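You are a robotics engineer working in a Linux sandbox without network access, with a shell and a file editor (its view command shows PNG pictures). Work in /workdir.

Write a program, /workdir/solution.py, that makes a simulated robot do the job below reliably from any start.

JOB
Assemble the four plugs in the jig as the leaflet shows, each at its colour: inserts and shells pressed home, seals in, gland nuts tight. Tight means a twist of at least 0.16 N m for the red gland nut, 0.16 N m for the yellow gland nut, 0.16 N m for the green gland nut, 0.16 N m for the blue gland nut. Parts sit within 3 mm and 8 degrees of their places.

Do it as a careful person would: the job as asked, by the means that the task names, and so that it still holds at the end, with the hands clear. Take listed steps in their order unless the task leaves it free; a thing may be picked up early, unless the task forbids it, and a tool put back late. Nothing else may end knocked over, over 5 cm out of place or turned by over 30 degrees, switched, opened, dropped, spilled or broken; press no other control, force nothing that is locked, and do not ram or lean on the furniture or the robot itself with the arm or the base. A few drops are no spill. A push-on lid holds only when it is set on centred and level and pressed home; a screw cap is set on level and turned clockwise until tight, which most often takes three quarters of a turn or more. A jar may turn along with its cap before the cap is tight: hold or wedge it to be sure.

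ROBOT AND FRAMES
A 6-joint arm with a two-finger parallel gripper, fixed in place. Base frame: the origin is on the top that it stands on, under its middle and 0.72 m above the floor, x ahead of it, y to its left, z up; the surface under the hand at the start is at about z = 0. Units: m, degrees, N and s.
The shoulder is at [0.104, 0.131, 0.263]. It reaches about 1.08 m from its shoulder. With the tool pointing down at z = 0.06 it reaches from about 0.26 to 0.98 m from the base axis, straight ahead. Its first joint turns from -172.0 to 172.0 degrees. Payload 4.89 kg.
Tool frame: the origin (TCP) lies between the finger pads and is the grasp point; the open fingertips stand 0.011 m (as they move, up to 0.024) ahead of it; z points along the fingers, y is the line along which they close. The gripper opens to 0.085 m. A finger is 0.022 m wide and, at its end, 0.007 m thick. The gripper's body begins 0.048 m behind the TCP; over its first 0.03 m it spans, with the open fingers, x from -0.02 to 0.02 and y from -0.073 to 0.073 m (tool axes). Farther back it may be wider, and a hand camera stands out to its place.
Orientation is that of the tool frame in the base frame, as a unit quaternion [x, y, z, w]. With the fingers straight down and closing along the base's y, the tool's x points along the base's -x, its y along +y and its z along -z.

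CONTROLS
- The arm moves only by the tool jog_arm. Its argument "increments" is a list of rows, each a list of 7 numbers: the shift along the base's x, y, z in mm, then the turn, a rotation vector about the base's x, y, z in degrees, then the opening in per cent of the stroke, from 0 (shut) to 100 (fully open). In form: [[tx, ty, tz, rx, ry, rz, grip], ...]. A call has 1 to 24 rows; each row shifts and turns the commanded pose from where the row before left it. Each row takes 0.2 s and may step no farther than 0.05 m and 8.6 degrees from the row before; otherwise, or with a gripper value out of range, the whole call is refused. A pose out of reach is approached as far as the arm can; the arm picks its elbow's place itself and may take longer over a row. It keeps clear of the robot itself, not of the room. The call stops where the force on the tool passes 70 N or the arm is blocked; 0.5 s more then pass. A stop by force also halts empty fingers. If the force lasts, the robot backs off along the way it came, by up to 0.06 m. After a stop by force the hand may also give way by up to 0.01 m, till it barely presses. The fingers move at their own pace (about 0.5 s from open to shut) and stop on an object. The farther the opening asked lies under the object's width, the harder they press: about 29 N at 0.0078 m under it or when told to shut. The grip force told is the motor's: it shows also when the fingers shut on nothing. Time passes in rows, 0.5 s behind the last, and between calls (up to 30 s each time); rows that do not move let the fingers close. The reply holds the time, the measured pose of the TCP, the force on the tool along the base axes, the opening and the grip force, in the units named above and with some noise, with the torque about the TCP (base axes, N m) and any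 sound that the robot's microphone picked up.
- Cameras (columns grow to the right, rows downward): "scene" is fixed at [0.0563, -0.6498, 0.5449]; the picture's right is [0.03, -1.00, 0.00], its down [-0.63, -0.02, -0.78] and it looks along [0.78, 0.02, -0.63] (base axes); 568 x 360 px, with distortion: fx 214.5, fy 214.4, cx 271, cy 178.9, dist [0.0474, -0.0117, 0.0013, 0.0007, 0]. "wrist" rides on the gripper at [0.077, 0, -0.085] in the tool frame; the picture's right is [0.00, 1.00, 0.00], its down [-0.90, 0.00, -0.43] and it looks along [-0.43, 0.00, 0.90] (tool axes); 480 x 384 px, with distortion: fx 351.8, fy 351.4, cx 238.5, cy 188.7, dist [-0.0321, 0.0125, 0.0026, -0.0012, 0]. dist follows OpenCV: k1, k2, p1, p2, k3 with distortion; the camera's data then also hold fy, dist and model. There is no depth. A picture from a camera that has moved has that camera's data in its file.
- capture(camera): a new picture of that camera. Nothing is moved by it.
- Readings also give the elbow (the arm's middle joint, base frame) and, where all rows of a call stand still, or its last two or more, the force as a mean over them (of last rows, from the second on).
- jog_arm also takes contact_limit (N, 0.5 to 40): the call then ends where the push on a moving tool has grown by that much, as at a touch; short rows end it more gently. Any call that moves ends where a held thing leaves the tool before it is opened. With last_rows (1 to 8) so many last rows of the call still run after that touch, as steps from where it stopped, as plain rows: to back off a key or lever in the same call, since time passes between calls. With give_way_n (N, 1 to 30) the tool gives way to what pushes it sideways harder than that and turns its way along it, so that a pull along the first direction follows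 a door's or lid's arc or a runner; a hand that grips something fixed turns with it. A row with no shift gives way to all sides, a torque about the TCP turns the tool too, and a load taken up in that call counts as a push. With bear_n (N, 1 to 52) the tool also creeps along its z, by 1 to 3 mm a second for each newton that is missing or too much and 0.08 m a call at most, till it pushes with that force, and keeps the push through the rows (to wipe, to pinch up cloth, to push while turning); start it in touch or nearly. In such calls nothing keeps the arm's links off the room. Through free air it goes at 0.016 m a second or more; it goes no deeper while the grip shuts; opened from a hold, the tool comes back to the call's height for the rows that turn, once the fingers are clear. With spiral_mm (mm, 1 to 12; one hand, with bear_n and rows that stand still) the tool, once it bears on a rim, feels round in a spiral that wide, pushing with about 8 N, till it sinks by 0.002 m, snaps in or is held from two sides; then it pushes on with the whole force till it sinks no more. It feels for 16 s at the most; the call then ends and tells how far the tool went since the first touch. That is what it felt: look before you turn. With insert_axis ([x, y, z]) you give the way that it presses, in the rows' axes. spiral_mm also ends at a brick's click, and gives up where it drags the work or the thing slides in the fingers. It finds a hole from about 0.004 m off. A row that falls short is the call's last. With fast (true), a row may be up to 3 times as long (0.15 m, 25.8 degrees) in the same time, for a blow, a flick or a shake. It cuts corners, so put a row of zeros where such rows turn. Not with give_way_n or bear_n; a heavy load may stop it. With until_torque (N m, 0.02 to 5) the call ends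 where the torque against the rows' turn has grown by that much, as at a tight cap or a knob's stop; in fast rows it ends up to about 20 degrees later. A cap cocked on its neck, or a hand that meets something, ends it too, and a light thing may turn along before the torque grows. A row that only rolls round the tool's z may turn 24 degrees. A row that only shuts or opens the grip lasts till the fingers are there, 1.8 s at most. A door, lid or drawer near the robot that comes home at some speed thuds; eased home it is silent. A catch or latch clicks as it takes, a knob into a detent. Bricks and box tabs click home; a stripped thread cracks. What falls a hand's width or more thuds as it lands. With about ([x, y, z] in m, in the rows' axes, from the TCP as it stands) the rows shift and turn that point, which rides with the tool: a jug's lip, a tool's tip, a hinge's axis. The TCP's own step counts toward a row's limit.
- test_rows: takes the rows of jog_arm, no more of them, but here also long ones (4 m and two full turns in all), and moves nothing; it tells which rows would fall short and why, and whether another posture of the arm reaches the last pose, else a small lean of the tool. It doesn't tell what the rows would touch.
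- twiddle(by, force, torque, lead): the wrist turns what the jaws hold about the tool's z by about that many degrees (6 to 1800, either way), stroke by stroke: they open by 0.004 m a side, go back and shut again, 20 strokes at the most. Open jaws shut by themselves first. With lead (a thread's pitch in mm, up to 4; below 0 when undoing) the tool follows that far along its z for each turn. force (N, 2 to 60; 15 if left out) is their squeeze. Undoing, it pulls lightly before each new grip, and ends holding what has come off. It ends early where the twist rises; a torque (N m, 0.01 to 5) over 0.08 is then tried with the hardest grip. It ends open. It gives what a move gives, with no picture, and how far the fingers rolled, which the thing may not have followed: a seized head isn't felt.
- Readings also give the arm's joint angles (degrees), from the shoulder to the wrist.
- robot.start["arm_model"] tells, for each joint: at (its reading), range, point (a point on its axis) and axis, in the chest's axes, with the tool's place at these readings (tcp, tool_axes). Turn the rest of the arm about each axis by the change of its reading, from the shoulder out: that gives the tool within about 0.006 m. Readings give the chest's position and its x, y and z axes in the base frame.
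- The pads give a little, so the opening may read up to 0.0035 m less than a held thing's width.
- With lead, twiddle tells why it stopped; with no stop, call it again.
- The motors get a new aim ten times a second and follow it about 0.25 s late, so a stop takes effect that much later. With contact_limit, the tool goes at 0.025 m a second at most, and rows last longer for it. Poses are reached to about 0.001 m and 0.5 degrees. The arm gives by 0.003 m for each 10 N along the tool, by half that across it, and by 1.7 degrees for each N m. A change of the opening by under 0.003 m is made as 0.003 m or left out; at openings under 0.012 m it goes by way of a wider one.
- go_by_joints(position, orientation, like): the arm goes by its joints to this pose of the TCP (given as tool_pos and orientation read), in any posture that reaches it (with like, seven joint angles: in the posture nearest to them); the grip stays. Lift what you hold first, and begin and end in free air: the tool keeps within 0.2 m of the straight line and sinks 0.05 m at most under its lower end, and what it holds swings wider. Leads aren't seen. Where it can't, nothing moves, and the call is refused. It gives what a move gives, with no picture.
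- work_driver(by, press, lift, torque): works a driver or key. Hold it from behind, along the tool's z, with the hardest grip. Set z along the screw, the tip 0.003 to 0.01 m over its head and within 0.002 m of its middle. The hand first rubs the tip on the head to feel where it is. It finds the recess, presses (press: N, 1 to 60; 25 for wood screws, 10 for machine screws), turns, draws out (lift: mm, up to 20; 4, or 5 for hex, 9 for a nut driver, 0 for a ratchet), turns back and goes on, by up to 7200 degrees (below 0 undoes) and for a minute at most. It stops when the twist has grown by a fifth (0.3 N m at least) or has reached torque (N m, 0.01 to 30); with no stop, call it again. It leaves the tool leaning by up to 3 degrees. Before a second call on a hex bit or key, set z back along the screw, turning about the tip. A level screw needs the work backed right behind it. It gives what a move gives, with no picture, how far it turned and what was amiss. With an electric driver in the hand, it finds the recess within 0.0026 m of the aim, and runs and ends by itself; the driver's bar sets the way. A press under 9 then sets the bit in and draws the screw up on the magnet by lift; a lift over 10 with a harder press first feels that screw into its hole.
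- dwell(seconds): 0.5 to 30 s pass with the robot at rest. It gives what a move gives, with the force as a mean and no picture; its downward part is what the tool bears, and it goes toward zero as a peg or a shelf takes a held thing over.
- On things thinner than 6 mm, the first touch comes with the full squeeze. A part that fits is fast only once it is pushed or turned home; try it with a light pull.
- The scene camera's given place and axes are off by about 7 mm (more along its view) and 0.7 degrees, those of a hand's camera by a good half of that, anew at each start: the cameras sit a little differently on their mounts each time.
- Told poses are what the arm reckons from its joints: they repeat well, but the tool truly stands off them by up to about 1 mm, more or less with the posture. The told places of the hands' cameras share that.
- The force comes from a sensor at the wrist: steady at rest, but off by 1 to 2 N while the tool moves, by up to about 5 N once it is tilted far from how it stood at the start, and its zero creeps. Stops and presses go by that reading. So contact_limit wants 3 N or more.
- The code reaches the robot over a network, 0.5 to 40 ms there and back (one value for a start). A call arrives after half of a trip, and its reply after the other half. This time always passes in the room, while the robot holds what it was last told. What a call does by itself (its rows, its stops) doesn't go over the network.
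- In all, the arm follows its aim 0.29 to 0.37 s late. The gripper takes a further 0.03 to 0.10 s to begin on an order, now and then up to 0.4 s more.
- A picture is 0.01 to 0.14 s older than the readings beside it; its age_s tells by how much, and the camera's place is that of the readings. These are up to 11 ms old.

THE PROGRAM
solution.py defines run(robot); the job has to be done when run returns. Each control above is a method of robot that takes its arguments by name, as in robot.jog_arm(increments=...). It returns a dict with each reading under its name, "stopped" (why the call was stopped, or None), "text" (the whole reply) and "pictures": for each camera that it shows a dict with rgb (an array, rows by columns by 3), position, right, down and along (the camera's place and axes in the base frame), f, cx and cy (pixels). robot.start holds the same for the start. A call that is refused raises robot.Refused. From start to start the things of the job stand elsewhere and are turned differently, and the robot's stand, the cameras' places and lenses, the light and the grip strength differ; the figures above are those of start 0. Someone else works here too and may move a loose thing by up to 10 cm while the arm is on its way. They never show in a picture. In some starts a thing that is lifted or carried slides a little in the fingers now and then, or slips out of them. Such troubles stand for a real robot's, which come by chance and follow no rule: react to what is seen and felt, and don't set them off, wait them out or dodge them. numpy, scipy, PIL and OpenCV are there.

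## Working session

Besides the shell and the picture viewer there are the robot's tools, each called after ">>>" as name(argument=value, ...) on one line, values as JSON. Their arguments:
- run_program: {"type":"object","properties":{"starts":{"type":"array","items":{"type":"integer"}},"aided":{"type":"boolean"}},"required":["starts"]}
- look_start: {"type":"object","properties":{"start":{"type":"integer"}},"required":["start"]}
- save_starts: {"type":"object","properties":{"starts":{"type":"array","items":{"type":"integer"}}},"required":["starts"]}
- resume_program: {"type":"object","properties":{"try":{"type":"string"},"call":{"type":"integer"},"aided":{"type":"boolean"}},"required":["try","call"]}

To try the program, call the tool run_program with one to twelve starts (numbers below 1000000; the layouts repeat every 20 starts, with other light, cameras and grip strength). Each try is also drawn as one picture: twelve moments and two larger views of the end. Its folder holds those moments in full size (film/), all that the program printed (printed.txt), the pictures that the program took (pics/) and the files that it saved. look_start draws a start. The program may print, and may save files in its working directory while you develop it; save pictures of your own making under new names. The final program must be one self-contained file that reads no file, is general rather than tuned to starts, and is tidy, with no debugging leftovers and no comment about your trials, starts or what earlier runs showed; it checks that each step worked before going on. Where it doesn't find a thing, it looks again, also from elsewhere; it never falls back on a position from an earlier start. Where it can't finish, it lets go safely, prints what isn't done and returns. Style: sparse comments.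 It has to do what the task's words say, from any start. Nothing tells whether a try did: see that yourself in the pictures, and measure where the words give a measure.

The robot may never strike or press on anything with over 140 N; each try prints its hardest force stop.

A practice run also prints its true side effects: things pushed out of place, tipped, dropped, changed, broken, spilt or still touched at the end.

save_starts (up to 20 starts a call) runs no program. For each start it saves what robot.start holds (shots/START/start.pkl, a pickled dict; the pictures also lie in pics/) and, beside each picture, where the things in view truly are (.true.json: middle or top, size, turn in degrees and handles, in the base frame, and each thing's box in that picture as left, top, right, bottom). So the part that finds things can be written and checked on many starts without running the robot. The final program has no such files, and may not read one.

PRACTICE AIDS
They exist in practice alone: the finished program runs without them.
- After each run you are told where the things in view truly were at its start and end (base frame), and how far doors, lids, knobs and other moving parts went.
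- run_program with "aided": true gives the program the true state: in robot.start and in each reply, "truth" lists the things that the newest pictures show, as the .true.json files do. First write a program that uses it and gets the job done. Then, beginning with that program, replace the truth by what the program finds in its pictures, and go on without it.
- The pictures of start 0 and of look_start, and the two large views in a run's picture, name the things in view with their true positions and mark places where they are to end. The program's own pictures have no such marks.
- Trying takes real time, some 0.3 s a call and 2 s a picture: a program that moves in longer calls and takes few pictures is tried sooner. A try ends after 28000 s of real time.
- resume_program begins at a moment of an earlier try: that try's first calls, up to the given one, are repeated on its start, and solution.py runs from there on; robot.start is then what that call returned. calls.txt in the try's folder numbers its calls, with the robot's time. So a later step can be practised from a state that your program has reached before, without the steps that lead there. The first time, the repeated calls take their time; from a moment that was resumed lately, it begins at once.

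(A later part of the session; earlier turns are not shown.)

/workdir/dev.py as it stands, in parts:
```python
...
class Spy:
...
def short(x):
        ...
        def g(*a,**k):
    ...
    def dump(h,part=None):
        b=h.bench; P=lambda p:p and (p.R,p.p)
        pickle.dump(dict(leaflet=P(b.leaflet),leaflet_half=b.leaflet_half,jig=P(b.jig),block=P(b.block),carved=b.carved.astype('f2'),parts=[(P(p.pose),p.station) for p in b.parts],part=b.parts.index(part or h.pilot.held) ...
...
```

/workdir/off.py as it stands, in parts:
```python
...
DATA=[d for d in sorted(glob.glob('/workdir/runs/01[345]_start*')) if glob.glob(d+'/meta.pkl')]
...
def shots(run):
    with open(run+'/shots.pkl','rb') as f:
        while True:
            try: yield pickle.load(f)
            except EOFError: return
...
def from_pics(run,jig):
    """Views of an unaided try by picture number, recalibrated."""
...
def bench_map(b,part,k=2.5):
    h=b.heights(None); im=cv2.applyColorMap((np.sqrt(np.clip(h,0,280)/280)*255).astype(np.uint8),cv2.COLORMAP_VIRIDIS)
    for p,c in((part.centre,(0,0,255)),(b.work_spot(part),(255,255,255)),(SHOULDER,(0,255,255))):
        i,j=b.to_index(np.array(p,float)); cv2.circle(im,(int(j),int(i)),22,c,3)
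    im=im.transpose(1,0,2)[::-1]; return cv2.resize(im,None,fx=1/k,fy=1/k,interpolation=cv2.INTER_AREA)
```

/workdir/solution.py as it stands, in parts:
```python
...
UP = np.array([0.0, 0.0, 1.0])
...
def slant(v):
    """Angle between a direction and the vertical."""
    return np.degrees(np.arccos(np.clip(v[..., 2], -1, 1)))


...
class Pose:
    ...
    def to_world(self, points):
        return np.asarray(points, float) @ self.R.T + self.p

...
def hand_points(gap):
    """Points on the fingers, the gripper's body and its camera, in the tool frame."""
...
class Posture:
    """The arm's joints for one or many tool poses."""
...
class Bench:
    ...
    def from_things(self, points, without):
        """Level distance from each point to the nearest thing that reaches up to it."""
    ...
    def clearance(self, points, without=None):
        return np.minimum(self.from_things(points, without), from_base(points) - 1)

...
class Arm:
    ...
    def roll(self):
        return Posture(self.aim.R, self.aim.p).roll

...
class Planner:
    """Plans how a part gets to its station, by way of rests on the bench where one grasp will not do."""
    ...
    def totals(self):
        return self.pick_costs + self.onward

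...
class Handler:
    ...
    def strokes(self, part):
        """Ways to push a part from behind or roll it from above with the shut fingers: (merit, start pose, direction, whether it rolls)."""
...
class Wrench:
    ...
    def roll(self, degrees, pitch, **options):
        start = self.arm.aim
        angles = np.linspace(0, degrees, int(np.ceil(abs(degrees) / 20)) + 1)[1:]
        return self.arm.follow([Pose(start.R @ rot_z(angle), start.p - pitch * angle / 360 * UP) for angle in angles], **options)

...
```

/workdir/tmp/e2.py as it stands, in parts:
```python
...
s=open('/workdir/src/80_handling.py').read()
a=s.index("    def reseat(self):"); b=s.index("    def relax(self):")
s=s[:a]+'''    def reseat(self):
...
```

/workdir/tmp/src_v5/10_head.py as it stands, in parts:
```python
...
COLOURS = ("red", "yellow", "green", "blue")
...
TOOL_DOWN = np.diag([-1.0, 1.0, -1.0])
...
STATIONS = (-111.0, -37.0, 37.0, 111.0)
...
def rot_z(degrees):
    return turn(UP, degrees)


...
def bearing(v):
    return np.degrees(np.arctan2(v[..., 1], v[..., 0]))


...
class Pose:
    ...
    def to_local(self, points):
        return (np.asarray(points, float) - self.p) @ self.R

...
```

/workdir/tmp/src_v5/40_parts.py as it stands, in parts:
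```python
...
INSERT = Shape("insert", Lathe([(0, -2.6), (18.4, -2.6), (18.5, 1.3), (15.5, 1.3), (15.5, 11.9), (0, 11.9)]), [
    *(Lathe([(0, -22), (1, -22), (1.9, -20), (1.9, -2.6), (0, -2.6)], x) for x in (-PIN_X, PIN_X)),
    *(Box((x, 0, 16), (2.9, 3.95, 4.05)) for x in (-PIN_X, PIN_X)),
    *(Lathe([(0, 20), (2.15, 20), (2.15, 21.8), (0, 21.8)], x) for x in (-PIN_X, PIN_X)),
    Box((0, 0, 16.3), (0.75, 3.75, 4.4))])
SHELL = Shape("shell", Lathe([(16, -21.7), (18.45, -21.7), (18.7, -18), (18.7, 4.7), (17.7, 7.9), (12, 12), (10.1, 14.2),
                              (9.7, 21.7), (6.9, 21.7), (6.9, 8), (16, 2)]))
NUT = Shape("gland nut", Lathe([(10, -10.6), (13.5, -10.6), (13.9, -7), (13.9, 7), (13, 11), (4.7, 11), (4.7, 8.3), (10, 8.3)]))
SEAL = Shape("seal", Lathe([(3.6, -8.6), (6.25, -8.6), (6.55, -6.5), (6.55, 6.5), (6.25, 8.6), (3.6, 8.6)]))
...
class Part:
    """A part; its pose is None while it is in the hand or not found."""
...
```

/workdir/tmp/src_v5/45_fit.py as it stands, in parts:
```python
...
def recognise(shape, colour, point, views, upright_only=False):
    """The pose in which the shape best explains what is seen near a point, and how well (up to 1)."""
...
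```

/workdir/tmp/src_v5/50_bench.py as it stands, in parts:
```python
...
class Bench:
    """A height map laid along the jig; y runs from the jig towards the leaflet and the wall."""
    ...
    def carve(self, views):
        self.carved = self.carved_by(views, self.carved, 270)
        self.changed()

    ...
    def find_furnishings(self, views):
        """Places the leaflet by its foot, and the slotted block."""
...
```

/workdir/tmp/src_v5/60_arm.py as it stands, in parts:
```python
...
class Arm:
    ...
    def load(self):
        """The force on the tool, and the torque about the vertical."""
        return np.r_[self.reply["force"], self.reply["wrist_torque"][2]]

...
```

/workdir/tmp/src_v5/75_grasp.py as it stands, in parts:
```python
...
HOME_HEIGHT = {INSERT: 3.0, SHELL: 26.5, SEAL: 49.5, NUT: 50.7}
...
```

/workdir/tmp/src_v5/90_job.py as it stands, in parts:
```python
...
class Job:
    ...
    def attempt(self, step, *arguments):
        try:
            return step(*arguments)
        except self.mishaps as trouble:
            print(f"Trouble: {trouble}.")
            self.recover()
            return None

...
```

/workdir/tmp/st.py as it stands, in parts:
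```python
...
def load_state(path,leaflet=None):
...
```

View /workdir/tmp/m.png

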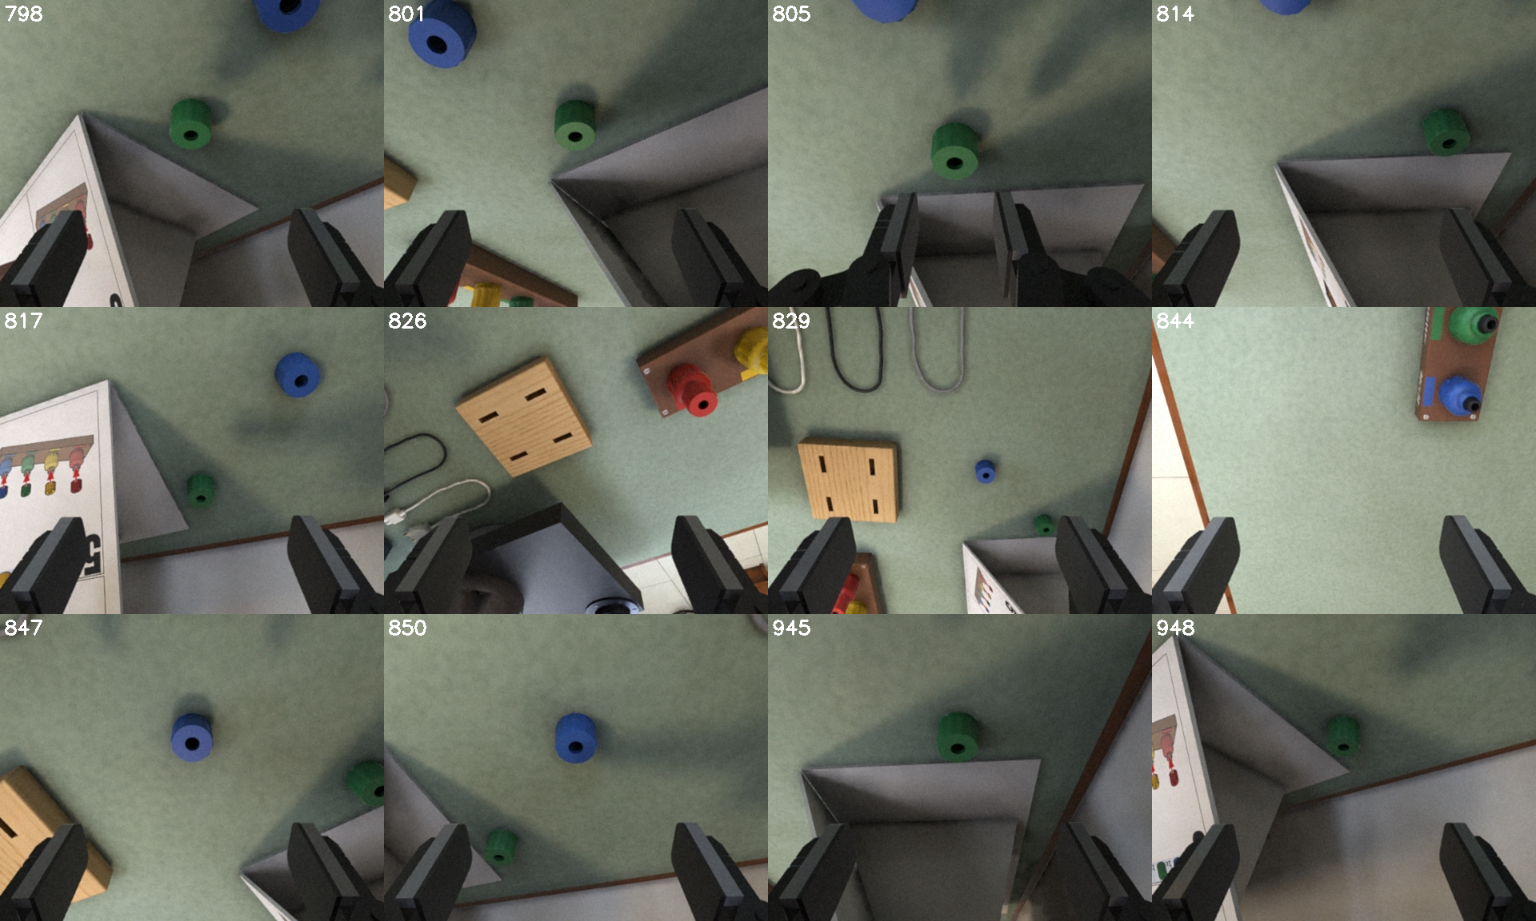

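```bash
cd /workdir; cat dev.py; ls tmp | tr '\n' ' '
```

```text
"""Development wrapper: logs what the program does."""
import sys,pickle,time,traceback
import numpy as np
np.set_printoptions(precision=1,suppress=True,linewidth=170)
LOG=None
def say(*a):
    global LOG
    if LOG is None: LOG=open('log.txt','w')
    print(*a,file=LOG,flush=True)
class Spy:
    def __init__(s,robot):
        s.r=robot; s.start=robot.start; s.Refused=robot.Refused; s.last=robot.start; s.n=0; s.f=open('shots.pkl','wb'); s.tag=''; s.t0=time.time(); s.truth=robot.start.get('truth')
    def __getattr__(s,name):
        def call(**k):
            s.n+=1
            try: r=getattr(s.r,name)(**k)
            except s.Refused as e: say(s.n,name,'REFUSED',e); raise
            if name=='capture':
                s.truth=r.get('truth',s.truth)
                pickle.dump(dict(n=s.n,tag=s.tag,pictures=r['pictures'],truth=r.get('truth'),**{q:s.last[q] for q in('tool_pos','orientation','opening')}),s.f); s.f.flush()
                say(s.n,'capture',s.tag)
            elif name=='test_rows':
                if 'would fall short' in r: say(s.n,'test_rows short:',str(r['would fall short'])[:200])
            else:
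                s.last=r
                std=('time','tool_pos','orientation','force','wrist_torque','opening','grasp_force','joint angles','elbow','joints allow','chest','mean force')
                ex=' / '.join(l for l in r['text'].split('\n') if not l.startswith(std))
                say(s.n,f"t={r['time']:.0f}",name[:3],len(k.get('increments',[])),{a:b for a,b in k.items() if a not in('increments','like','position','orientation')} or '',np.array(r['tool_pos'])*1000,'F',r['force'],'T',r['wrist_torque'],'gap',round(r['opening']*1000,1),r['grasp_force'],'j6',r['joint angles'][-1],ex[:250])
            return r
        return call
def load(path):
    out=[]
    with open(path,'rb') as f:
        while True:
            try: out.append(pickle.load(f))
            except EOFError: return out
def short(x):
    import lib
    if isinstance(x,lib.Pose):
        return f"<{x.p[0]:.1f} {x.p[1]:.1f} {x.p[2]:.1f} tilt {lib.slant(x.axis):.1f} x@{lib.bearing(x.R[:,0]):.0f}>"
    if isinstance(x,(float,np.floating)): return f"{x:.2f}"
    if isinstance(x,(lib.Part,str,bool,np.bool_,int)) or x is None: return str(x)
    if isinstance(x,lib.Shape): return x.name
    if isinstance(x,tuple): return '('+', '.join(short(y) for y in x)+')'
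    return '.'
def watch(lib,spy):
    """Logs entry and exit of the main steps."""
    import cv2,os
    def wrap(owner,name,after=None):
        f=getattr(owner,name,None)
        if f is None: return
        def g(*a,**k):
            spy.tag=name; say('>>',name,*[short(x) for x in a[1:]],'call',spy.n)
            try: r=f(*a,**k)
            except lib.Trouble as e:
                say('!!',name,e)
                if name in('carry',) and 'no place' in str(e): dump(a[0])
                raise
            except Exception:
                say('!!! EXC',name,traceback.format_exc()[-500:]); raise
            finally:
                if after:
                    try: after(*a)
                    except Exception as e: say('   (watch failed)',repr(e))
            if name=='reach' and (r is None or (lib.slant(a[1].pose.axis)>30 and a[1].rests)): dump(a[0],a[1])
            if r is not None and short(r)!='.': say('<<',name,short(r))
            return r
        setattr(owner,name,g)
    def dump(h,part=None):
        b=h.bench; P=lambda p:p and (p.R,p.p)
        pickle.dump(dict(leaflet=P(b.leaflet),leaflet_half=b.leaflet_half,jig=P(b.jig),block=P(b.block),carved=b.carved.astype('f2'),parts=[(P(p.pose),p.station) for p in b.parts],part=b.parts.index(part or h.pilot.held),aim=P(h.arm.aim),in_hand=P(h.pilot.in_hand),width=h.width,rests=[P(x) for x in (part or h.pilot.held).rests],tries=(part or h.pilot.held).tries),open(f'state_{spy.n}.pkl','wb')); say('== dumped',spy.n)
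    def truth_of(part,pose):
        key={'gland nut':'nut'}.get(part.shape.name,part.shape.name)
        ts=[t for t in spy.truth or [] if t['name'].endswith(key) and (key=='seal' or t['name'].startswith(part.colour))]
        if not ts or pose is None: return ''
        t=min(ts,key=lambda t:np.linalg.norm(np.array(t['centre'])*1000-pose.p))
        return f"err {pose.p-np.array(t['centre'])*1000} true tilt {t['tilt']}"+(f" dyaw {lib.wrap(lib.bearing(pose.R[:,0])-t['yaw'],180):.1f}" if key=='insert' and t['tilt']<10 else '')
    picture=lib.Arm.picture
    def keep(a,*x,**k): a.last_view=picture(a,*x,**k); return a.last_view
    lib.Arm.picture=keep
    def ready(j): P=lambda p:(p.R,p.p); pickle.dump(dict(jig=P(j.bench.jig),mount=P(j.arm.mount),told=P(j.arm.told_mount)),open('meta2.pkl','wb')); say('== leaflet',j.bench.frame.to_local(j.bench.leaflet.p),j.bench.leaflet_half)
    wrap(lib.Job,'get_ready',ready)
    def located(s,part): say('== located',part,short(part.pose),truth_of(part,part.pose))
    def held(s):
        v=s.arm.last_view; part=s.pilot.held; h=s.pilot.in_hand; pose=v.tool@h
        say('== in hand',h.p,f'lean {np.degrees(np.arctan2(h.axis[0],-h.axis[2])):.1f}',round(float(lib.likeness(part.shape,part.colour,pose,[v])),2),truth_of(part,pose))
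        im=np.ascontiguousarray(np.clip(v.rgb[:,:,::-1]*1.2,0,255).astype(np.uint8))
        for p in v.project(pose.to_world(part.shape.edges(pose.to_local(v.camera.p))[0])): cv2.circle(im,(int(p[0]*16),int(p[1]*16)),10,(255,255,255),-1,cv2.LINE_AA,4)
        cv2.imwrite(f'hold_{spy.n:04d}.jpg',im)
    def taken(s,*a):
        for p in s.parts:
            if p.pose is None or lib.slant(p.pose.axis)>10: say('== stock',p,short(p.pose))
    wrap(lib.Stock,'locate',located); wrap(lib.Stock,'take',taken); wrap(lib.Handler,'check_hold',held)
    def moved(s,part,view): say('== hover',part,round(float(lib.likeness(part.shape,part.colour,part.pose,s.masked([view],part))),2),truth_of(part,part.pose))
    wrap(lib.Stock,'has_moved',moved)
    for n in('reach','nudge','pick','carry','set_down','fit','feed','press','let_go','push','put_away'): wrap(lib.Handler,n)
    def lev(s,*a):
        r=spy.capture(camera='wrist'); T={t['name']:t for t in r.get('truth') or []}; t=T.get('yellow pin insert'); b=T.get('slotted block')
        say('== TRUTH',t and (np.array(t['centre'])*1000,t['yaw'],t['tilt']),'block',b and (np.array(b.get('centre',b.get('top',[0,0,0])))*1000,b['yaw']))
    for n in('make_room','rock','as_seen') if hasattr(lib,'Lever') else (): wrap(lib.Lever,n,lev)
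    for n in('tighten','run_down','wring','reseat'): wrap(lib.Wrench,n)
    for n in('move_on','recover','install','fasten','take_off'): wrap(lib.Job,n)
def drops(lib,spy,count=5,shapes=None):
    """Practice only: lets some parts fall on the way, to rehearse finding and righting them."""
    rng=np.random.default_rng(int(abs(sum(spy.start['pictures']['scene']['rgb'][::7,::7].ravel().tolist())))%100000)
    names=[(s,c) for s in shapes or ('insert','shell','seal','gland nut') for c in lib.COLOURS]
    todo=[names[i] for i in rng.permutation(len(names))[:count]]; say('== to drop',todo)
    go=lib.Pilot.go
    def dropping(s,goal,gap=None):
        part=s.held
        key=part and next((k for k in todo if k[0]==part.shape.name and part.colour in(k[1],'black')),None)
        if not key or spy.tag=='put_away': return go(s,goal,gap)
        todo.remove(key); arm=s.arm
        way=s.way_to(goal,arm.gap) or []
        if way: arm.follow(way[:max(1,int(len(way)*rng.uniform(0.05,0.7)))])
        if rng.random()<0.7:
            for _ in range(10):
                R=lib.turn(lib.rot_z(rng.uniform(0,360))[:,0],rng.uniform(25,55))@arm.aim.R
                if go(s,lib.Pose(R,np.r_[arm.aim.p[:2],max(arm.aim.p[2],85)])): break
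        say('== DROP',part,arm.aim.p); arm.set_gap(arm.gap+14)
        raise lib.Trouble('practice drop')
    lib.Pilot.go=dropping
85_wedged.py __pycache__ a.png a1.py a2.py a3.py a4.py a5.py b.png b1.py b2.py ba.py c1.py c2.py cases.py col.py d1.py d2.py d3.py d4.py dev_wedge.py diag.py drops.py e1.py e2.py e3.py e4.py el.py elb.py elb2.py exp026.py exp047.py exp048.py exp052.py exp060.py exp061.py exp063.py exp064.py exp065.py exp_look.py exp_shelf.py f1.py f2.py final_v1.py final_v2.py final_v3.py final_v4.py final_v5.py fit_insert.png fit_nut.png fit_seal.png fit_shell.png fl.txt flip.py g1.py g2.py g217.py gb.pkl glare.py h1.py h2.py ins.txt j1.py j2.py j217.py j3.py j4.py jg.py jigs.pkl k1.py lf.py lo.py lo0.png lo1.png lv.sh lw.sh lying.py lying2.py m.png m1.py m2.py maps.py mont.py moved.py near.py nr.sh o.txt o0.txt o1.txt old_job.py ov.py ov2.py p1.py p2.py plan2.py plans.py plate.py pops.py r1.py r2.py reach.py retract.py rs.py s1.py s_0050.png s_0053.png s_0056.png s_0060.png s_0064.png s_0068.png s_0086.png s_0089.png s_0093.png s_0137.png s_0140.png s_0143.png s_0147.png s_0427.png s_0430.png s_0434.png s_0478.png s_0481.png s_0485.png s_0488.png s_0491.png s_0495.png sc0.png sc12.png sc16.png sc4.png sc8.png seen.png seen_off.py sh.py sh2.py sh3.py sp.py src_032 src_ctx12 src_v4 src_v5 src_wedge st.py sum.sh t.py unused.py v1.py w1.py wr0.png wr10.png wt.py 
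```

```bash
cd /workdir && cat off.py | head -120; echo ------; cat tmp/moved.py; echo ------; cat tmp/near.py; echo -----; cat tmp/st.py; ls runs/*/state_*.pkl | tail -30
```

```text
"""Offline helpers: rebuild views from a logged try."""
import sys; sys.path.insert(0,'/workdir')
from lib import *
from dev import *
import glob
class Fake:
    def __init__(s,start): s.start=start
    def capture(s,camera): return s.cur
def replay(run,tags=None):
    meta=pickle.load(open(run+'/meta.pkl','rb')); S=load(run+'/shots.pkl')
    f=Fake(S[0]); arm=Arm(f); arm.told_mount=Pose(*meta['told']); arm.mount=Pose(*meta['mount']); V=[]
    for i,r in enumerate(S):
        if i and tags and not tags(r): continue
        f.cur=r; arm.reply=r; v=arm.picture(); v.tag=r['tag']; v.n=r['n']; v.truth=r['truth']; v.gap=arm.gap
        if i==0: arm.bench_tint=v.bench_tint
        V.append(v)
    return meta,V
DATA=[d for d in sorted(glob.glob('/workdir/runs/01[345]_start*')) if glob.glob(d+'/meta.pkl')]
SH={'insert':INSERT,'shell':SHELL,'nut':NUT,'seal':SEAL}
def shape_of(name): return SH[name.split()[-1]]
def draw(shape,pose,v,size=56,out=280):
    c=v.project(pose.p); s=v.K[0,0]/np.linalg.norm(pose.p-v.camera.p); k=out/(size*s)
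    M=np.array([[k,0,out/2-k*c[0]],[0,k,out/2-k*c[1]]]); im=cv2.warpAffine(np.clip(v.rgb[:,:,::-1]*1.25,0,255).astype(np.uint8),M,(out,out),flags=cv2.INTER_CUBIC)
    P,_=shape.edges(pose.to_local(v.camera.p))
    for q in v.project(pose.to_world(P))@M[:,:2].T+M[:,2]: cv2.circle(im,(int(q[0]*16),int(q[1]*16)),14,(255,255,255),-1,cv2.LINE_AA,4)
    return im
def sheet(ims,cols,path='/workdir/tmp/a.png'):
    ims=list(ims); ims+=[ims[0]*0]*(-len(ims)%cols); cv2.imwrite(path,np.vstack([np.hstack(ims[i:i+cols]) for i in range(0,len(ims),cols)]))
def shots(run):
    with open(run+'/shots.pkl','rb') as f:
        while True:
            try: yield pickle.load(f)
            except EOFError: return
def replay2(run,want):
    """Views of a full try (recalibrated); want(shot) picks them."""
    cal=[]; f=None
    def make(r):
        f.cur=r; arm.reply=r; v=arm.picture(mask_fingers=r['tag']!='check_hold'); v.tag=r['tag']; v.n=r['n']; v.truth=r['truth']; v.gap=arm.gap; return v
    for r in shots(run):
        if 'wrist' not in r['pictures']: continue
        if f is None: f=Fake(r); arm=Arm(f)
        if r['tag']=='':
            cal.append(make(r)); arm.bench_tint=cal[0].bench_tint; continue
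        if cal:
            jig=Pose(*pickle.load(open([d for d in DATA if int(d.split('start')[1])==int(run.split('start')[1])%20][0]+'/meta.pkl','rb'))['jig'])
            jig,arm.mount=calibrate(cal,jig,arm.mount); cal=None
        if want(r): v=make(r); v.jig=jig; yield v
def replay3(run,want):
    """Views of a try with its saved calibration."""
    m=pickle.load(open(run+'/meta2.pkl','rb')); f=None
    for r in shots(run):
        if 'wrist' not in r['pictures']: continue
        first_=f is None
        if first_: f=Fake(r); arm=Arm(f); arm.told_mount=Pose(*m['told']); arm.mount=Pose(*m['mount'])
        if first_ or want(r):
            f.cur=r; arm.reply=r; v=arm.picture(mask_fingers=r['tag']!='check_hold'); v.tag=r['tag']; v.n=r['n']; v.truth=r['truth']; v.gap=arm.gap; v.jig=Pose(*m['jig'])
            if first_: arm.bench_tint=v.bench_tint
            if want(r): yield v
import json,warnings
def from_pics(run,jig):
    """Views of an unaided try by picture number, recalibrated."""
    fs={int(f.split('/')[-1].split('_')[0]):f for f in glob.glob(run+'/pics/*_wrist.json')}
    def raw(n,tint=None):
        d=json.load(open(fs[n])); d['rgb']=cv2.imread(fs[n][:-5]+'.png')[:,:,::-1]; v=View(d,told_camera(d),tint); v.tool=v.camera; v.n=n; return v
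    ns=sorted(fs)[1:14]; V=[raw(n) for n in ns]; V=[v for v in V if np.linalg.norm(v.camera.p-jig.p)<400 and v.camera.axis@unit(jig.p-v.camera.p)>0.98]
    tint=V[0].bench_tint; V=[raw(v.n,tint) for v in V]
    jig,mount=calibrate(V,jig,Pose(np.eye(3),np.zeros(3)))
    def get(n): v=raw(n,tint); v.camera=v.tool@mount; return v
    return get,sorted(fs)
def state(path):
    d=pickle.load(open(path,'rb')); P=lambda p:p and Pose(*p)
    b=Bench(P(d['jig'])); b.leaflet,b.leaflet_half,b.block,b.carved=P(d['leaflet']),d['leaflet_half'],P(d['block']),d['carved'].astype(float)
    b.parts=[Part(shape,'black' if shape is SEAL else colour) for shape in (INSERT,SHELL,SEAL,NUT) for colour in COLOURS]
    for p,(pose,st) in zip(b.parts,d['parts']): p.pose,p.station=P(pose),st
    part=b.parts[d['part']]; part.tries=d.get('tries',1); part.rests=[P(x) for x in d.get('rests',[])]
    station=b.jig@Pose(np.eye(3),[STATIONS[COLOURS.index(part.colour) if part.colour in COLOURS else 0],0,0])
    return b,part,station,P(d['aim'])
def bench_map(b,part,k=2.5):
    h=b.heights(None); im=cv2.applyColorMap((np.sqrt(np.clip(h,0,280)/280)*255).astype(np.uint8),cv2.COLORMAP_VIRIDIS)
    for p,c in((part.centre,(0,0,255)),(b.work_spot(part),(255,255,255)),(SHOULDER,(0,255,255))):
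        i,j=b.to_index(np.array(p,float)); cv2.circle(im,(int(j),int(i)),22,c,3)
    im=im.transpose(1,0,2)[::-1]; return cv2.resize(im,None,fx=1/k,fy=1/k,interpolation=cv2.INTER_AREA)
------
import sys,glob; sys.path.insert(0,'/workdir')
from off import shots
import numpy as np
# things other than the parts that moved during a try
for d in sorted(sum((glob.glob(f'/workdir/runs/{r}_*') for r in sys.argv[1:]),[])):
    seen={}
    for s in shots(d):
        for t in s['truth'] or []:
            if not any(k in t['name'] for k in('seal','insert','shell','nut')):
                c=np.array(t['centre'])*1000; L=seen.setdefault(t['name'],[])
                if not L or np.linalg.norm(L[-1][1]-c)>2.5: L.append((s['n'],c))
    for k,L in seen.items():
        if len(L)>1: print(d[14:],k,[(n,c.round().tolist()) for n,c in L][:4])
------
import json,glob,numpy as np,sys
d0,x,y,z,lo,hi=sys.argv[1],*map(float,sys.argv[2:7])
fs=sorted(glob.glob(d0+'/pics/*_wrist.json'),key=lambda f:int(f.split('/')[-1].split('_')[0]))
for f in fs:
    n=int(f.split('/')[-1].split('_')[0])
    d=json.load(open(f)); p=np.array(d['position'])*1000; a=np.array(d['along']); v=np.array([x,y,z])-p
    if lo<=n<=hi and a@v/np.linalg.norm(v)>0.9 and np.linalg.norm(v)<300: print(f[:-5]+'.png')
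-----
import sys,pickle; sys.path.insert(0,'/workdir')
from lib import *
import lib
np.set_printoptions(precision=1,suppress=True,linewidth=170)
class FakeArm:
    def can_follow(s,w): return True
def load_state(path,leaflet=None):
    d=pickle.load(open(path,'rb')); P=lambda t:t and Pose(*t)
    b=Bench(P(d['jig'])); b.block=P(d['block']); b.carved=d['carved'].astype(float)
    if 'leaflet' in d: b.leaflet,b.leaflet_half=P(d['leaflet']),d['leaflet_half']
    else: b.leaflet,b.leaflet_half=b.frame@Pose(rot_z(leaflet[2]),[*leaflet[:2],0]),210
    arm=FakeArm(); arm.aim=P(d['aim']); arm.gap=d['width']; pil=Pilot(arm,b); st=Stock(pil)
    for p,(pose,station) in zip(st.parts,d['parts']): p.pose=P(pose); p.station=station
    part=st.parts[d['part']]
    if part.pose is None: pil.held,pil.in_hand=part,P(d['in_hand'])
    h=Handler(st); h.width=d['width']
    return b,pil,st,h,part
runs/056_start2017/state_129.pkl
runs/056_start2017/state_1371.pkl
runs/056_start2017/state_1410.pkl
runs/056_start2017/state_1431.pkl
runs/056_start2017/state_153.pkl
runs/056_start2017/state_1558.pkl
runs/056_start2017/state_1571.pkl
runs/056_start2017/state_256.pkl
runs/056_start2017/state_269.pkl
runs/056_start2017/state_290.pkl
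runs/056_start215/state_210.pkl
runs/056_start215/state_239.pkl
runs/056_start217/state_569.pkl
runs/064_start72/state_340.pkl
runs/064_start72/state_353.pkl
runs/064_start72/state_368.pkl
runs/064_start72/state_381.pkl
runs/064_start72/state_394.pkl
runs/064_start72/state_412.pkl
runs/064_start72/state_452.pkl
runs/066_start12/state_394.pkl
runs/066_start12/state_409.pkl
runs/066_start12/state_421.pkl
runs/066_start12/state_434.pkl
runs/066_start12/state_453.pkl
runs/066_start12/state_482.pkl
runs/066_start12/state_494.pkl
runs/066_start12/state_507.pkl
runs/066_start12/state_519.pkl
runs/066_start12/state_531.pkl
```

```bash
cd /workdir && cat > tmp/c262.py <<'E'
import sys; sys.path.insert(0,'/workdir')
from off import *
run='/workdir/runs/070_start262'
jig=Pose(rot_z(-90),[210,-520,26])
get,ns=from_pics(run,jig)
b=Bench(jig)
V=[get(n) for n in ns[1:] if n<60]
print([v.n for v in V])
b.carve(V); b.find_furnishings(V)
print('leaflet',b.frame.to_local(b.leaflet.p),bearing(b.leaflet.R[:,0]),b.leaflet_half,'block',b.block and b.block.p)
W=[get(n) for n in ns if 795<n<851 or n>940]
b.carve([v for v in W if v.n not in (805,)])
for pair,guess in(((798,801),[460,-296,11]),((945,948),[545,-300,11])):
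    q,pose=recognise(NUT,'green',np.array(guess,float),[get(n) for n in pair]); print(q,short(pose),b.frame.to_local(pose.p),b.leaflet.to_local(pose.p))
b.parts=[Part(shape,'black' if shape is SEAL else colour) for shape in (INSERT,SHELL,SEAL,NUT) for colour in COLOURS]
for i,p in enumerate(b.parts):
    if i!=14: p.pose=jig@Pose(np.eye(3),[STATIONS[i%4],0,HOME_HEIGHT[p.shape]]); p.station=COLOURS[i%4]
b.parts[14].pose=pose
P=lambda p:p and (p.R,p.p)
pickle.dump(dict(leaflet=P(b.leaflet),leaflet_half=b.leaflet_half,jig=P(b.jig),block=P(b.block),carved=b.carved.astype('f2'),parts=[(P(p.pose),p.station) for p in b.parts],part=14,aim=P(Pose(TOOL_DOWN,[420,-250,220])),in_hand=None,width=28,rests=[],tries=5),open('/workdir/tmp/state262.pkl','wb'))
cv2.imwrite('/workdir/tmp/a.png',bench_map(b,b.parts[14],1.3))
E
python tmp/c262.py
```

```text
[3, 5, 8, 10, 15, 19, 22, 26, 30, 33, 37, 40, 44, 49, 52, 56, 59]
leaflet [ 40. 210.   0.] -86.49999999999999 210.0 block [ 247.7 -222.7   12. ]
0.8510853949647379 <462.3 -296.7 11.2 tilt 0.9 x@-0> [-223.3  252.3   11.2] [-260.3   58.3   11.2]
0.8245847704065936 <533.5 -306.1 11.1 tilt 1.0 x@0> [-213.9  323.5   11.1] [-246.5  128.7   11.1]
```

View /workdir/tmp/a.png

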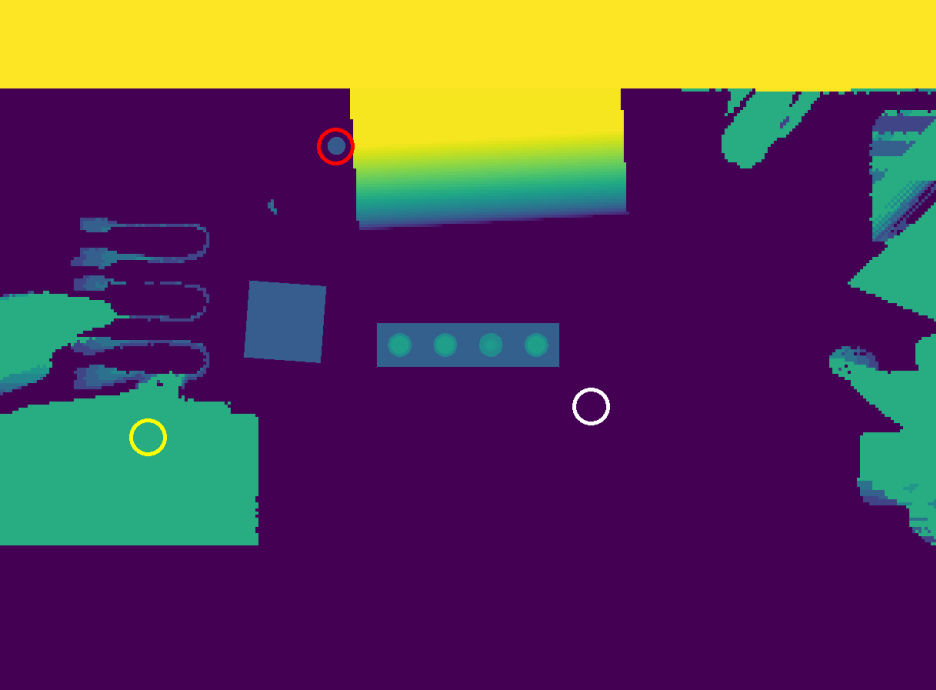

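```bash
cd /workdir && cmp solution.py tmp/final_v5.py; cat > tmp/d262.py <<'E'
import sys; sys.path.insert(0,'/workdir'); sys.path.insert(0,'/workdir/tmp')
from off import *
from st import load_state
b,pil,st,h,part=load_state('/workdir/tmp/state262.pkl'); part.tries=5
station=b.jig@Pose(np.eye(3),[37,0,0])
pl=Planner(b,part,station); g=pl.grasps
print('finite picks',np.isfinite(pl.pick_costs).sum(),'totals',np.isfinite(pl.totals()).sum())
R,p=part.pose.R@g.R,part.pose.to_world(g.p)
ok=(slant(-R[:,:,2])<72)&(np.abs(90-slant(R[:,:,1]))<26)
R,p=R[ok],p[ok]
po=Posture(R,p); pts=hand_points(34)
hand=b.clearance(pts@np.swapaxes(R,-1,-2)+p[:,None],part).min(-1)
links=po.links(); armc=b.from_things(links[...,5:,:]-58*UP,part)
y,z=b.frame.to_local(links)[...,1]+60,links[...,2]+60
sh=np.maximum(b.SHELF_EDGE-y,np.interp(y,*b.UNDER_SHELF)-z).min(-1)
print(len(R),'hand',(hand>1).sum(),'reach',po.in_reach.sum(),'arm',(armc>55).all(-1).sum(),'shelf',(sh>1).sum())
m=hand>1
print('hand&reach',(m&po.in_reach).sum(),'&arm',(m&po.in_reach&(armc>55).all(-1)).sum(),'&shelf',(m&po.in_reach&(sh>1)).sum())
seen=set()
for i in np.where(m)[0]:
    k=(round(slant(-R[i,:,2])),round(bearing(-R[i,:,2]@b.frame.R)),round(po.roll[i]/90))
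    if k in seen: continue
    seen.add(k); print(k,'hand',hand[i].round(1),po.in_reach[i],'arm',armc[i],'shelf',sh[i].round(),'elbow',b.frame.to_local(links[i,0]))
print(len(list(h.strokes(part))))
E
python tmp/d262.py
```

```text
finite picks 0 totals 0
2040 hand 38 reach 1535 arm 614 shelf 766
hand&reach 15 &arm 11 &shelf 0
(49, 165, -1) hand 11.9 True arm [61.9 61.9 61.9 61.9 61.9 41.9] shelf -28.0 elbow [-522.6  211.6  540.7]
(59, 165, -1) hand 5.6 False arm [61.9 61.9 61.9 61.9 61.9 35.6] shelf -22.0 elbow [-530.4  234.7  507.4]
(39, -180, -1) hand 3.1 True arm [61.9 61.9 61.9 61.9 61.9 61.9] shelf -27.0 elbow [-497.3  194.9  560.3]
(49, -180, -1) hand 21.9 False arm [61.9 61.9 61.9 61.9 61.9 61.9] shelf -25.0 elbow [-503.3  222.4  525.4]
(59, -180, -1) hand 23.1 False arm [61.9 61.9 41.1 61.9 61.9 61.9] shelf -14.0 elbow [-509.   250.5  480.5]
(49, -165, -2) hand 20.6 False arm [61.9 61.9 61.9 61.9 61.9 61.9] shelf -19.0 elbow [-470.   229.2  511.1]
(59, -165, -2) hand 21.9 False arm [61.9 61.9 36.9 15.6 11.9 61.9] shelf -3.0 elbow [-471.5  257.8  461. ]
(49, -149, -2) hand 9.4 False arm [61.9 61.9 61.9 61.9 61.9 61.9] shelf -5.0 elbow [-422.2  227.4  499.4]
(59, -150, -2) hand 4.4 False arm [61.9 61.9 -0.6 37.9 11.4 61.9] shelf 17.0 elbow [-413.8  254.1  445.4]
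(60, -119, 2) hand 3.1 False arm [61.9 61.9 -0.6 -0.6 14.4 61.9] shelf 97.0 elbow [-278.   196.   435.1]
(39, 165, 1) hand 6.9 True arm [61.9 61.9 61.9 61.9 61.9 50.6] shelf -28.0 elbow [-513.   189.6  567.1]
(29, 165, 1) hand 9.4 True arm [61.9 61.9 61.9 61.9 61.9 60.6] shelf -37.0 elbow [-501.7  170.4  586.9]
(39, -180, 1) hand 21.9 True arm [61.9 61.9 61.9 61.9 61.9 61.9] shelf -27.0 elbow [-497.3  194.9  560.3]
(29, -180, 1) hand 19.4 True arm [61.9 61.9 61.9 61.9 61.9 61.9] shelf -38.0 elbow [-490.5  171.2  585.2]
(19, -180, 1) hand 1.9 True arm [61.9 61.9 61.9 61.9 61.9 61.9] shelf -20.0 elbow [-481.9  153.4  601.1]
(39, -164, 0) hand 10.6 False arm [61.9 61.9 61.9 61.9 61.9 61.9] shelf -24.0 elbow [-470.9  198.6  552.6]
(29, -164, 0) hand 15.9 True arm [61.9 61.9 61.9 61.9 61.9 61.9] shelf -38.0 elbow [-472.5  171.4  582.9]
(29, -149, 0) hand 3.1 False arm [61.9 61.9 61.9 61.9 61.9 61.9] shelf -36.0 elbow [-449.1  168.9  581. ]
(39, -134, 0) hand 5.6 False arm [61.9 61.9 61.9 61.9 61.9 61.9] shelf -1.0 elbow [-395.2  187.1  543.4]
(29, -134, 0) hand 6.9 False arm [61.9 61.9 61.9 61.9 61.9 61.9] shelf -29.0 elbow [-423.9  162.3  581. ]
0
```

```bash
cd /workdir && grep -h "has moved\|not where" runs/0{44,53,57,59,68,70}_*/printed.txt | sed 's/Trouble: //' | sort | uniq -c | sort -rn; python - <<'E'
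import sys; sys.path.insert(0,'/workdir')
from off import *
print(len(DATA),[d[-11:] for d in DATA])
m=pickle.load(open(DATA[0]+'/meta.pkl','rb')); print(m.keys()); t=m.get('truth'); print(type(t)); print(list(t.items())[:2] if isinstance(t,dict) else t[:2])
E
nproc; cat par.sh
```

```text
      4 the green gland nut is not where it was.
      3 the seal is not where it was.
      3 the red gland nut is not where it was.
      3 the red gland nut has moved.
      3 the blue shell is not where it was.
      2 the seal has moved.
      2 the red shell has moved.
      2 the red insert is not where it was.
      2 the green gland nut has moved.
      2 the blue shell has moved.
      1 the yellow shell is not where it was.
      1 the yellow shell has moved.
      1 the red shell is not where it was.
      1 the red insert has moved.
20 ['/013_start0', '/013_start1', '014_start11', '014_start12', '014_start13', '014_start14', '014_start15', '014_start19', '/014_start5', '/014_start8', '/014_start9', '015_start10', '015_start16', '015_start17', '015_start18', '/015_start2', '/015_start3', '/015_start4', '/015_start6', '/015_start7']
dict_keys(['T', 'jig', 'mount', 'told'])
<class 'NoneType'>
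2
#!/bin/bash
cd /workdir; export OMP_NUM_THREADS=1
python3 $1 0 > tmp/o0.txt 2>&1 & python3 $1 1 > tmp/o1.txt 2>&1; wait; cat tmp/o0.txt tmp/o1.txt > tmp/o.txtTraceback (most recent call last):
  File "<stdin>", line 4, in <module>
TypeError: 'NoneType' object is not subscriptable
```

```bash
cd /workdir && python - <<'E'
import sys; sys.path.insert(0,'/workdir')
from off import *
m=pickle.load(open(DATA[0]+'/meta.pkl','rb')); t=m['T']; print(type(t),len(t)); print(list(t.items())[:3] if isinstance(t,dict) else t[:2]); print([k for k in t] if isinstance(t,dict) else [x['name'] for x in t])
S=load(DATA[0]+'/shots.pkl'); print([(s['tag']) for s in S][:30])
E
sed -n 1,114p src/40_parts.py | grep -n "class Part" -A32
```

```text
<class 'dict'> 22
[('cord seal[0.838, -0.253, 0.009]', {'name': 'cord seal', 'centre': [0.838, -0.253, 0.009], 'size': [0.013, 0.013, 0.018], 'yaw': -131.0, 'tilt': 0, 'foot_top_z': [0.0, 0.018]}), ('red pin insert', {'name': 'red pin insert', 'centre': [0.418, -0.058, 0.022], 'size': [0.037, 0.037, 0.044], 'yaw': -82.0, 'tilt': 0, 'foot_top_z': [0.0, 0.044]}), ('red plug shell', {'name': 'red plug shell', 'centre': [0.803, -0.563, 0.022], 'size': [0.038, 0.038, 0.044], 'yaw': 108.0, 'tilt': 0, 'foot_top_z': [0.0, 0.044]})]
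['cord seal[0.838, -0.253, 0.009]', 'red pin insert', 'red plug shell', 'red gland nut', 'yellow pin insert', 'yellow plug shell', 'yellow gland nut', 'green pin insert', 'green plug shell', 'green gland nut', 'blue pin insert', 'blue plug shell', 'blue gland nut', 'plug leaflet', 'slotted block', 'grey lead', 'cord seal[0.917, -0.316, 0.009]', 'cord seal[0.83, -0.384, 0.009]', 'cord seal[0.869, -0.375, 0.009]', 'white lead', 'black lead', 'white tape']
['jig', 'jig', 'jig', 'jig', 'jig', 'jig', 'jig', 'survey', 'survey', 'survey', 'survey', 'survey', 'survey', 'survey', 'survey', 'red pin insert', 'red pin insert', 'yellow pin insert', 'yellow pin insert', 'green pin insert', 'green pin insert', 'blue pin insert', 'blue pin insert', 'yellow gland nut', 'yellow gland nut', 'cord seal', 'cord seal', 'yellow plug shell', 'yellow plug shell']
95:class Part:
96-    """A part; its pose is None while it is in the hand or not found."""
97-
98-    def __init__(self, shape, colour):
99-        self.shape, self.colour = shape, colour
100-        self.pose, self.station, self.tries = None, None, 0
101-        self.rests, self.failed_grasps = [], []
102-
103-    def __str__(self):
104-        return self.shape.name if self.shape is SEAL else f"{self.colour} {self.shape.name}"
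105-
106-    @property
107-    def centre(self):
108-        return self.pose.p
109-
110-    def solids(self):
111-        return [self.pose.to_world(piece) for piece in self.shape.pieces]
112-
113-    def hull(self):
114-        return self.pose.to_world(self.shape.hull)
```

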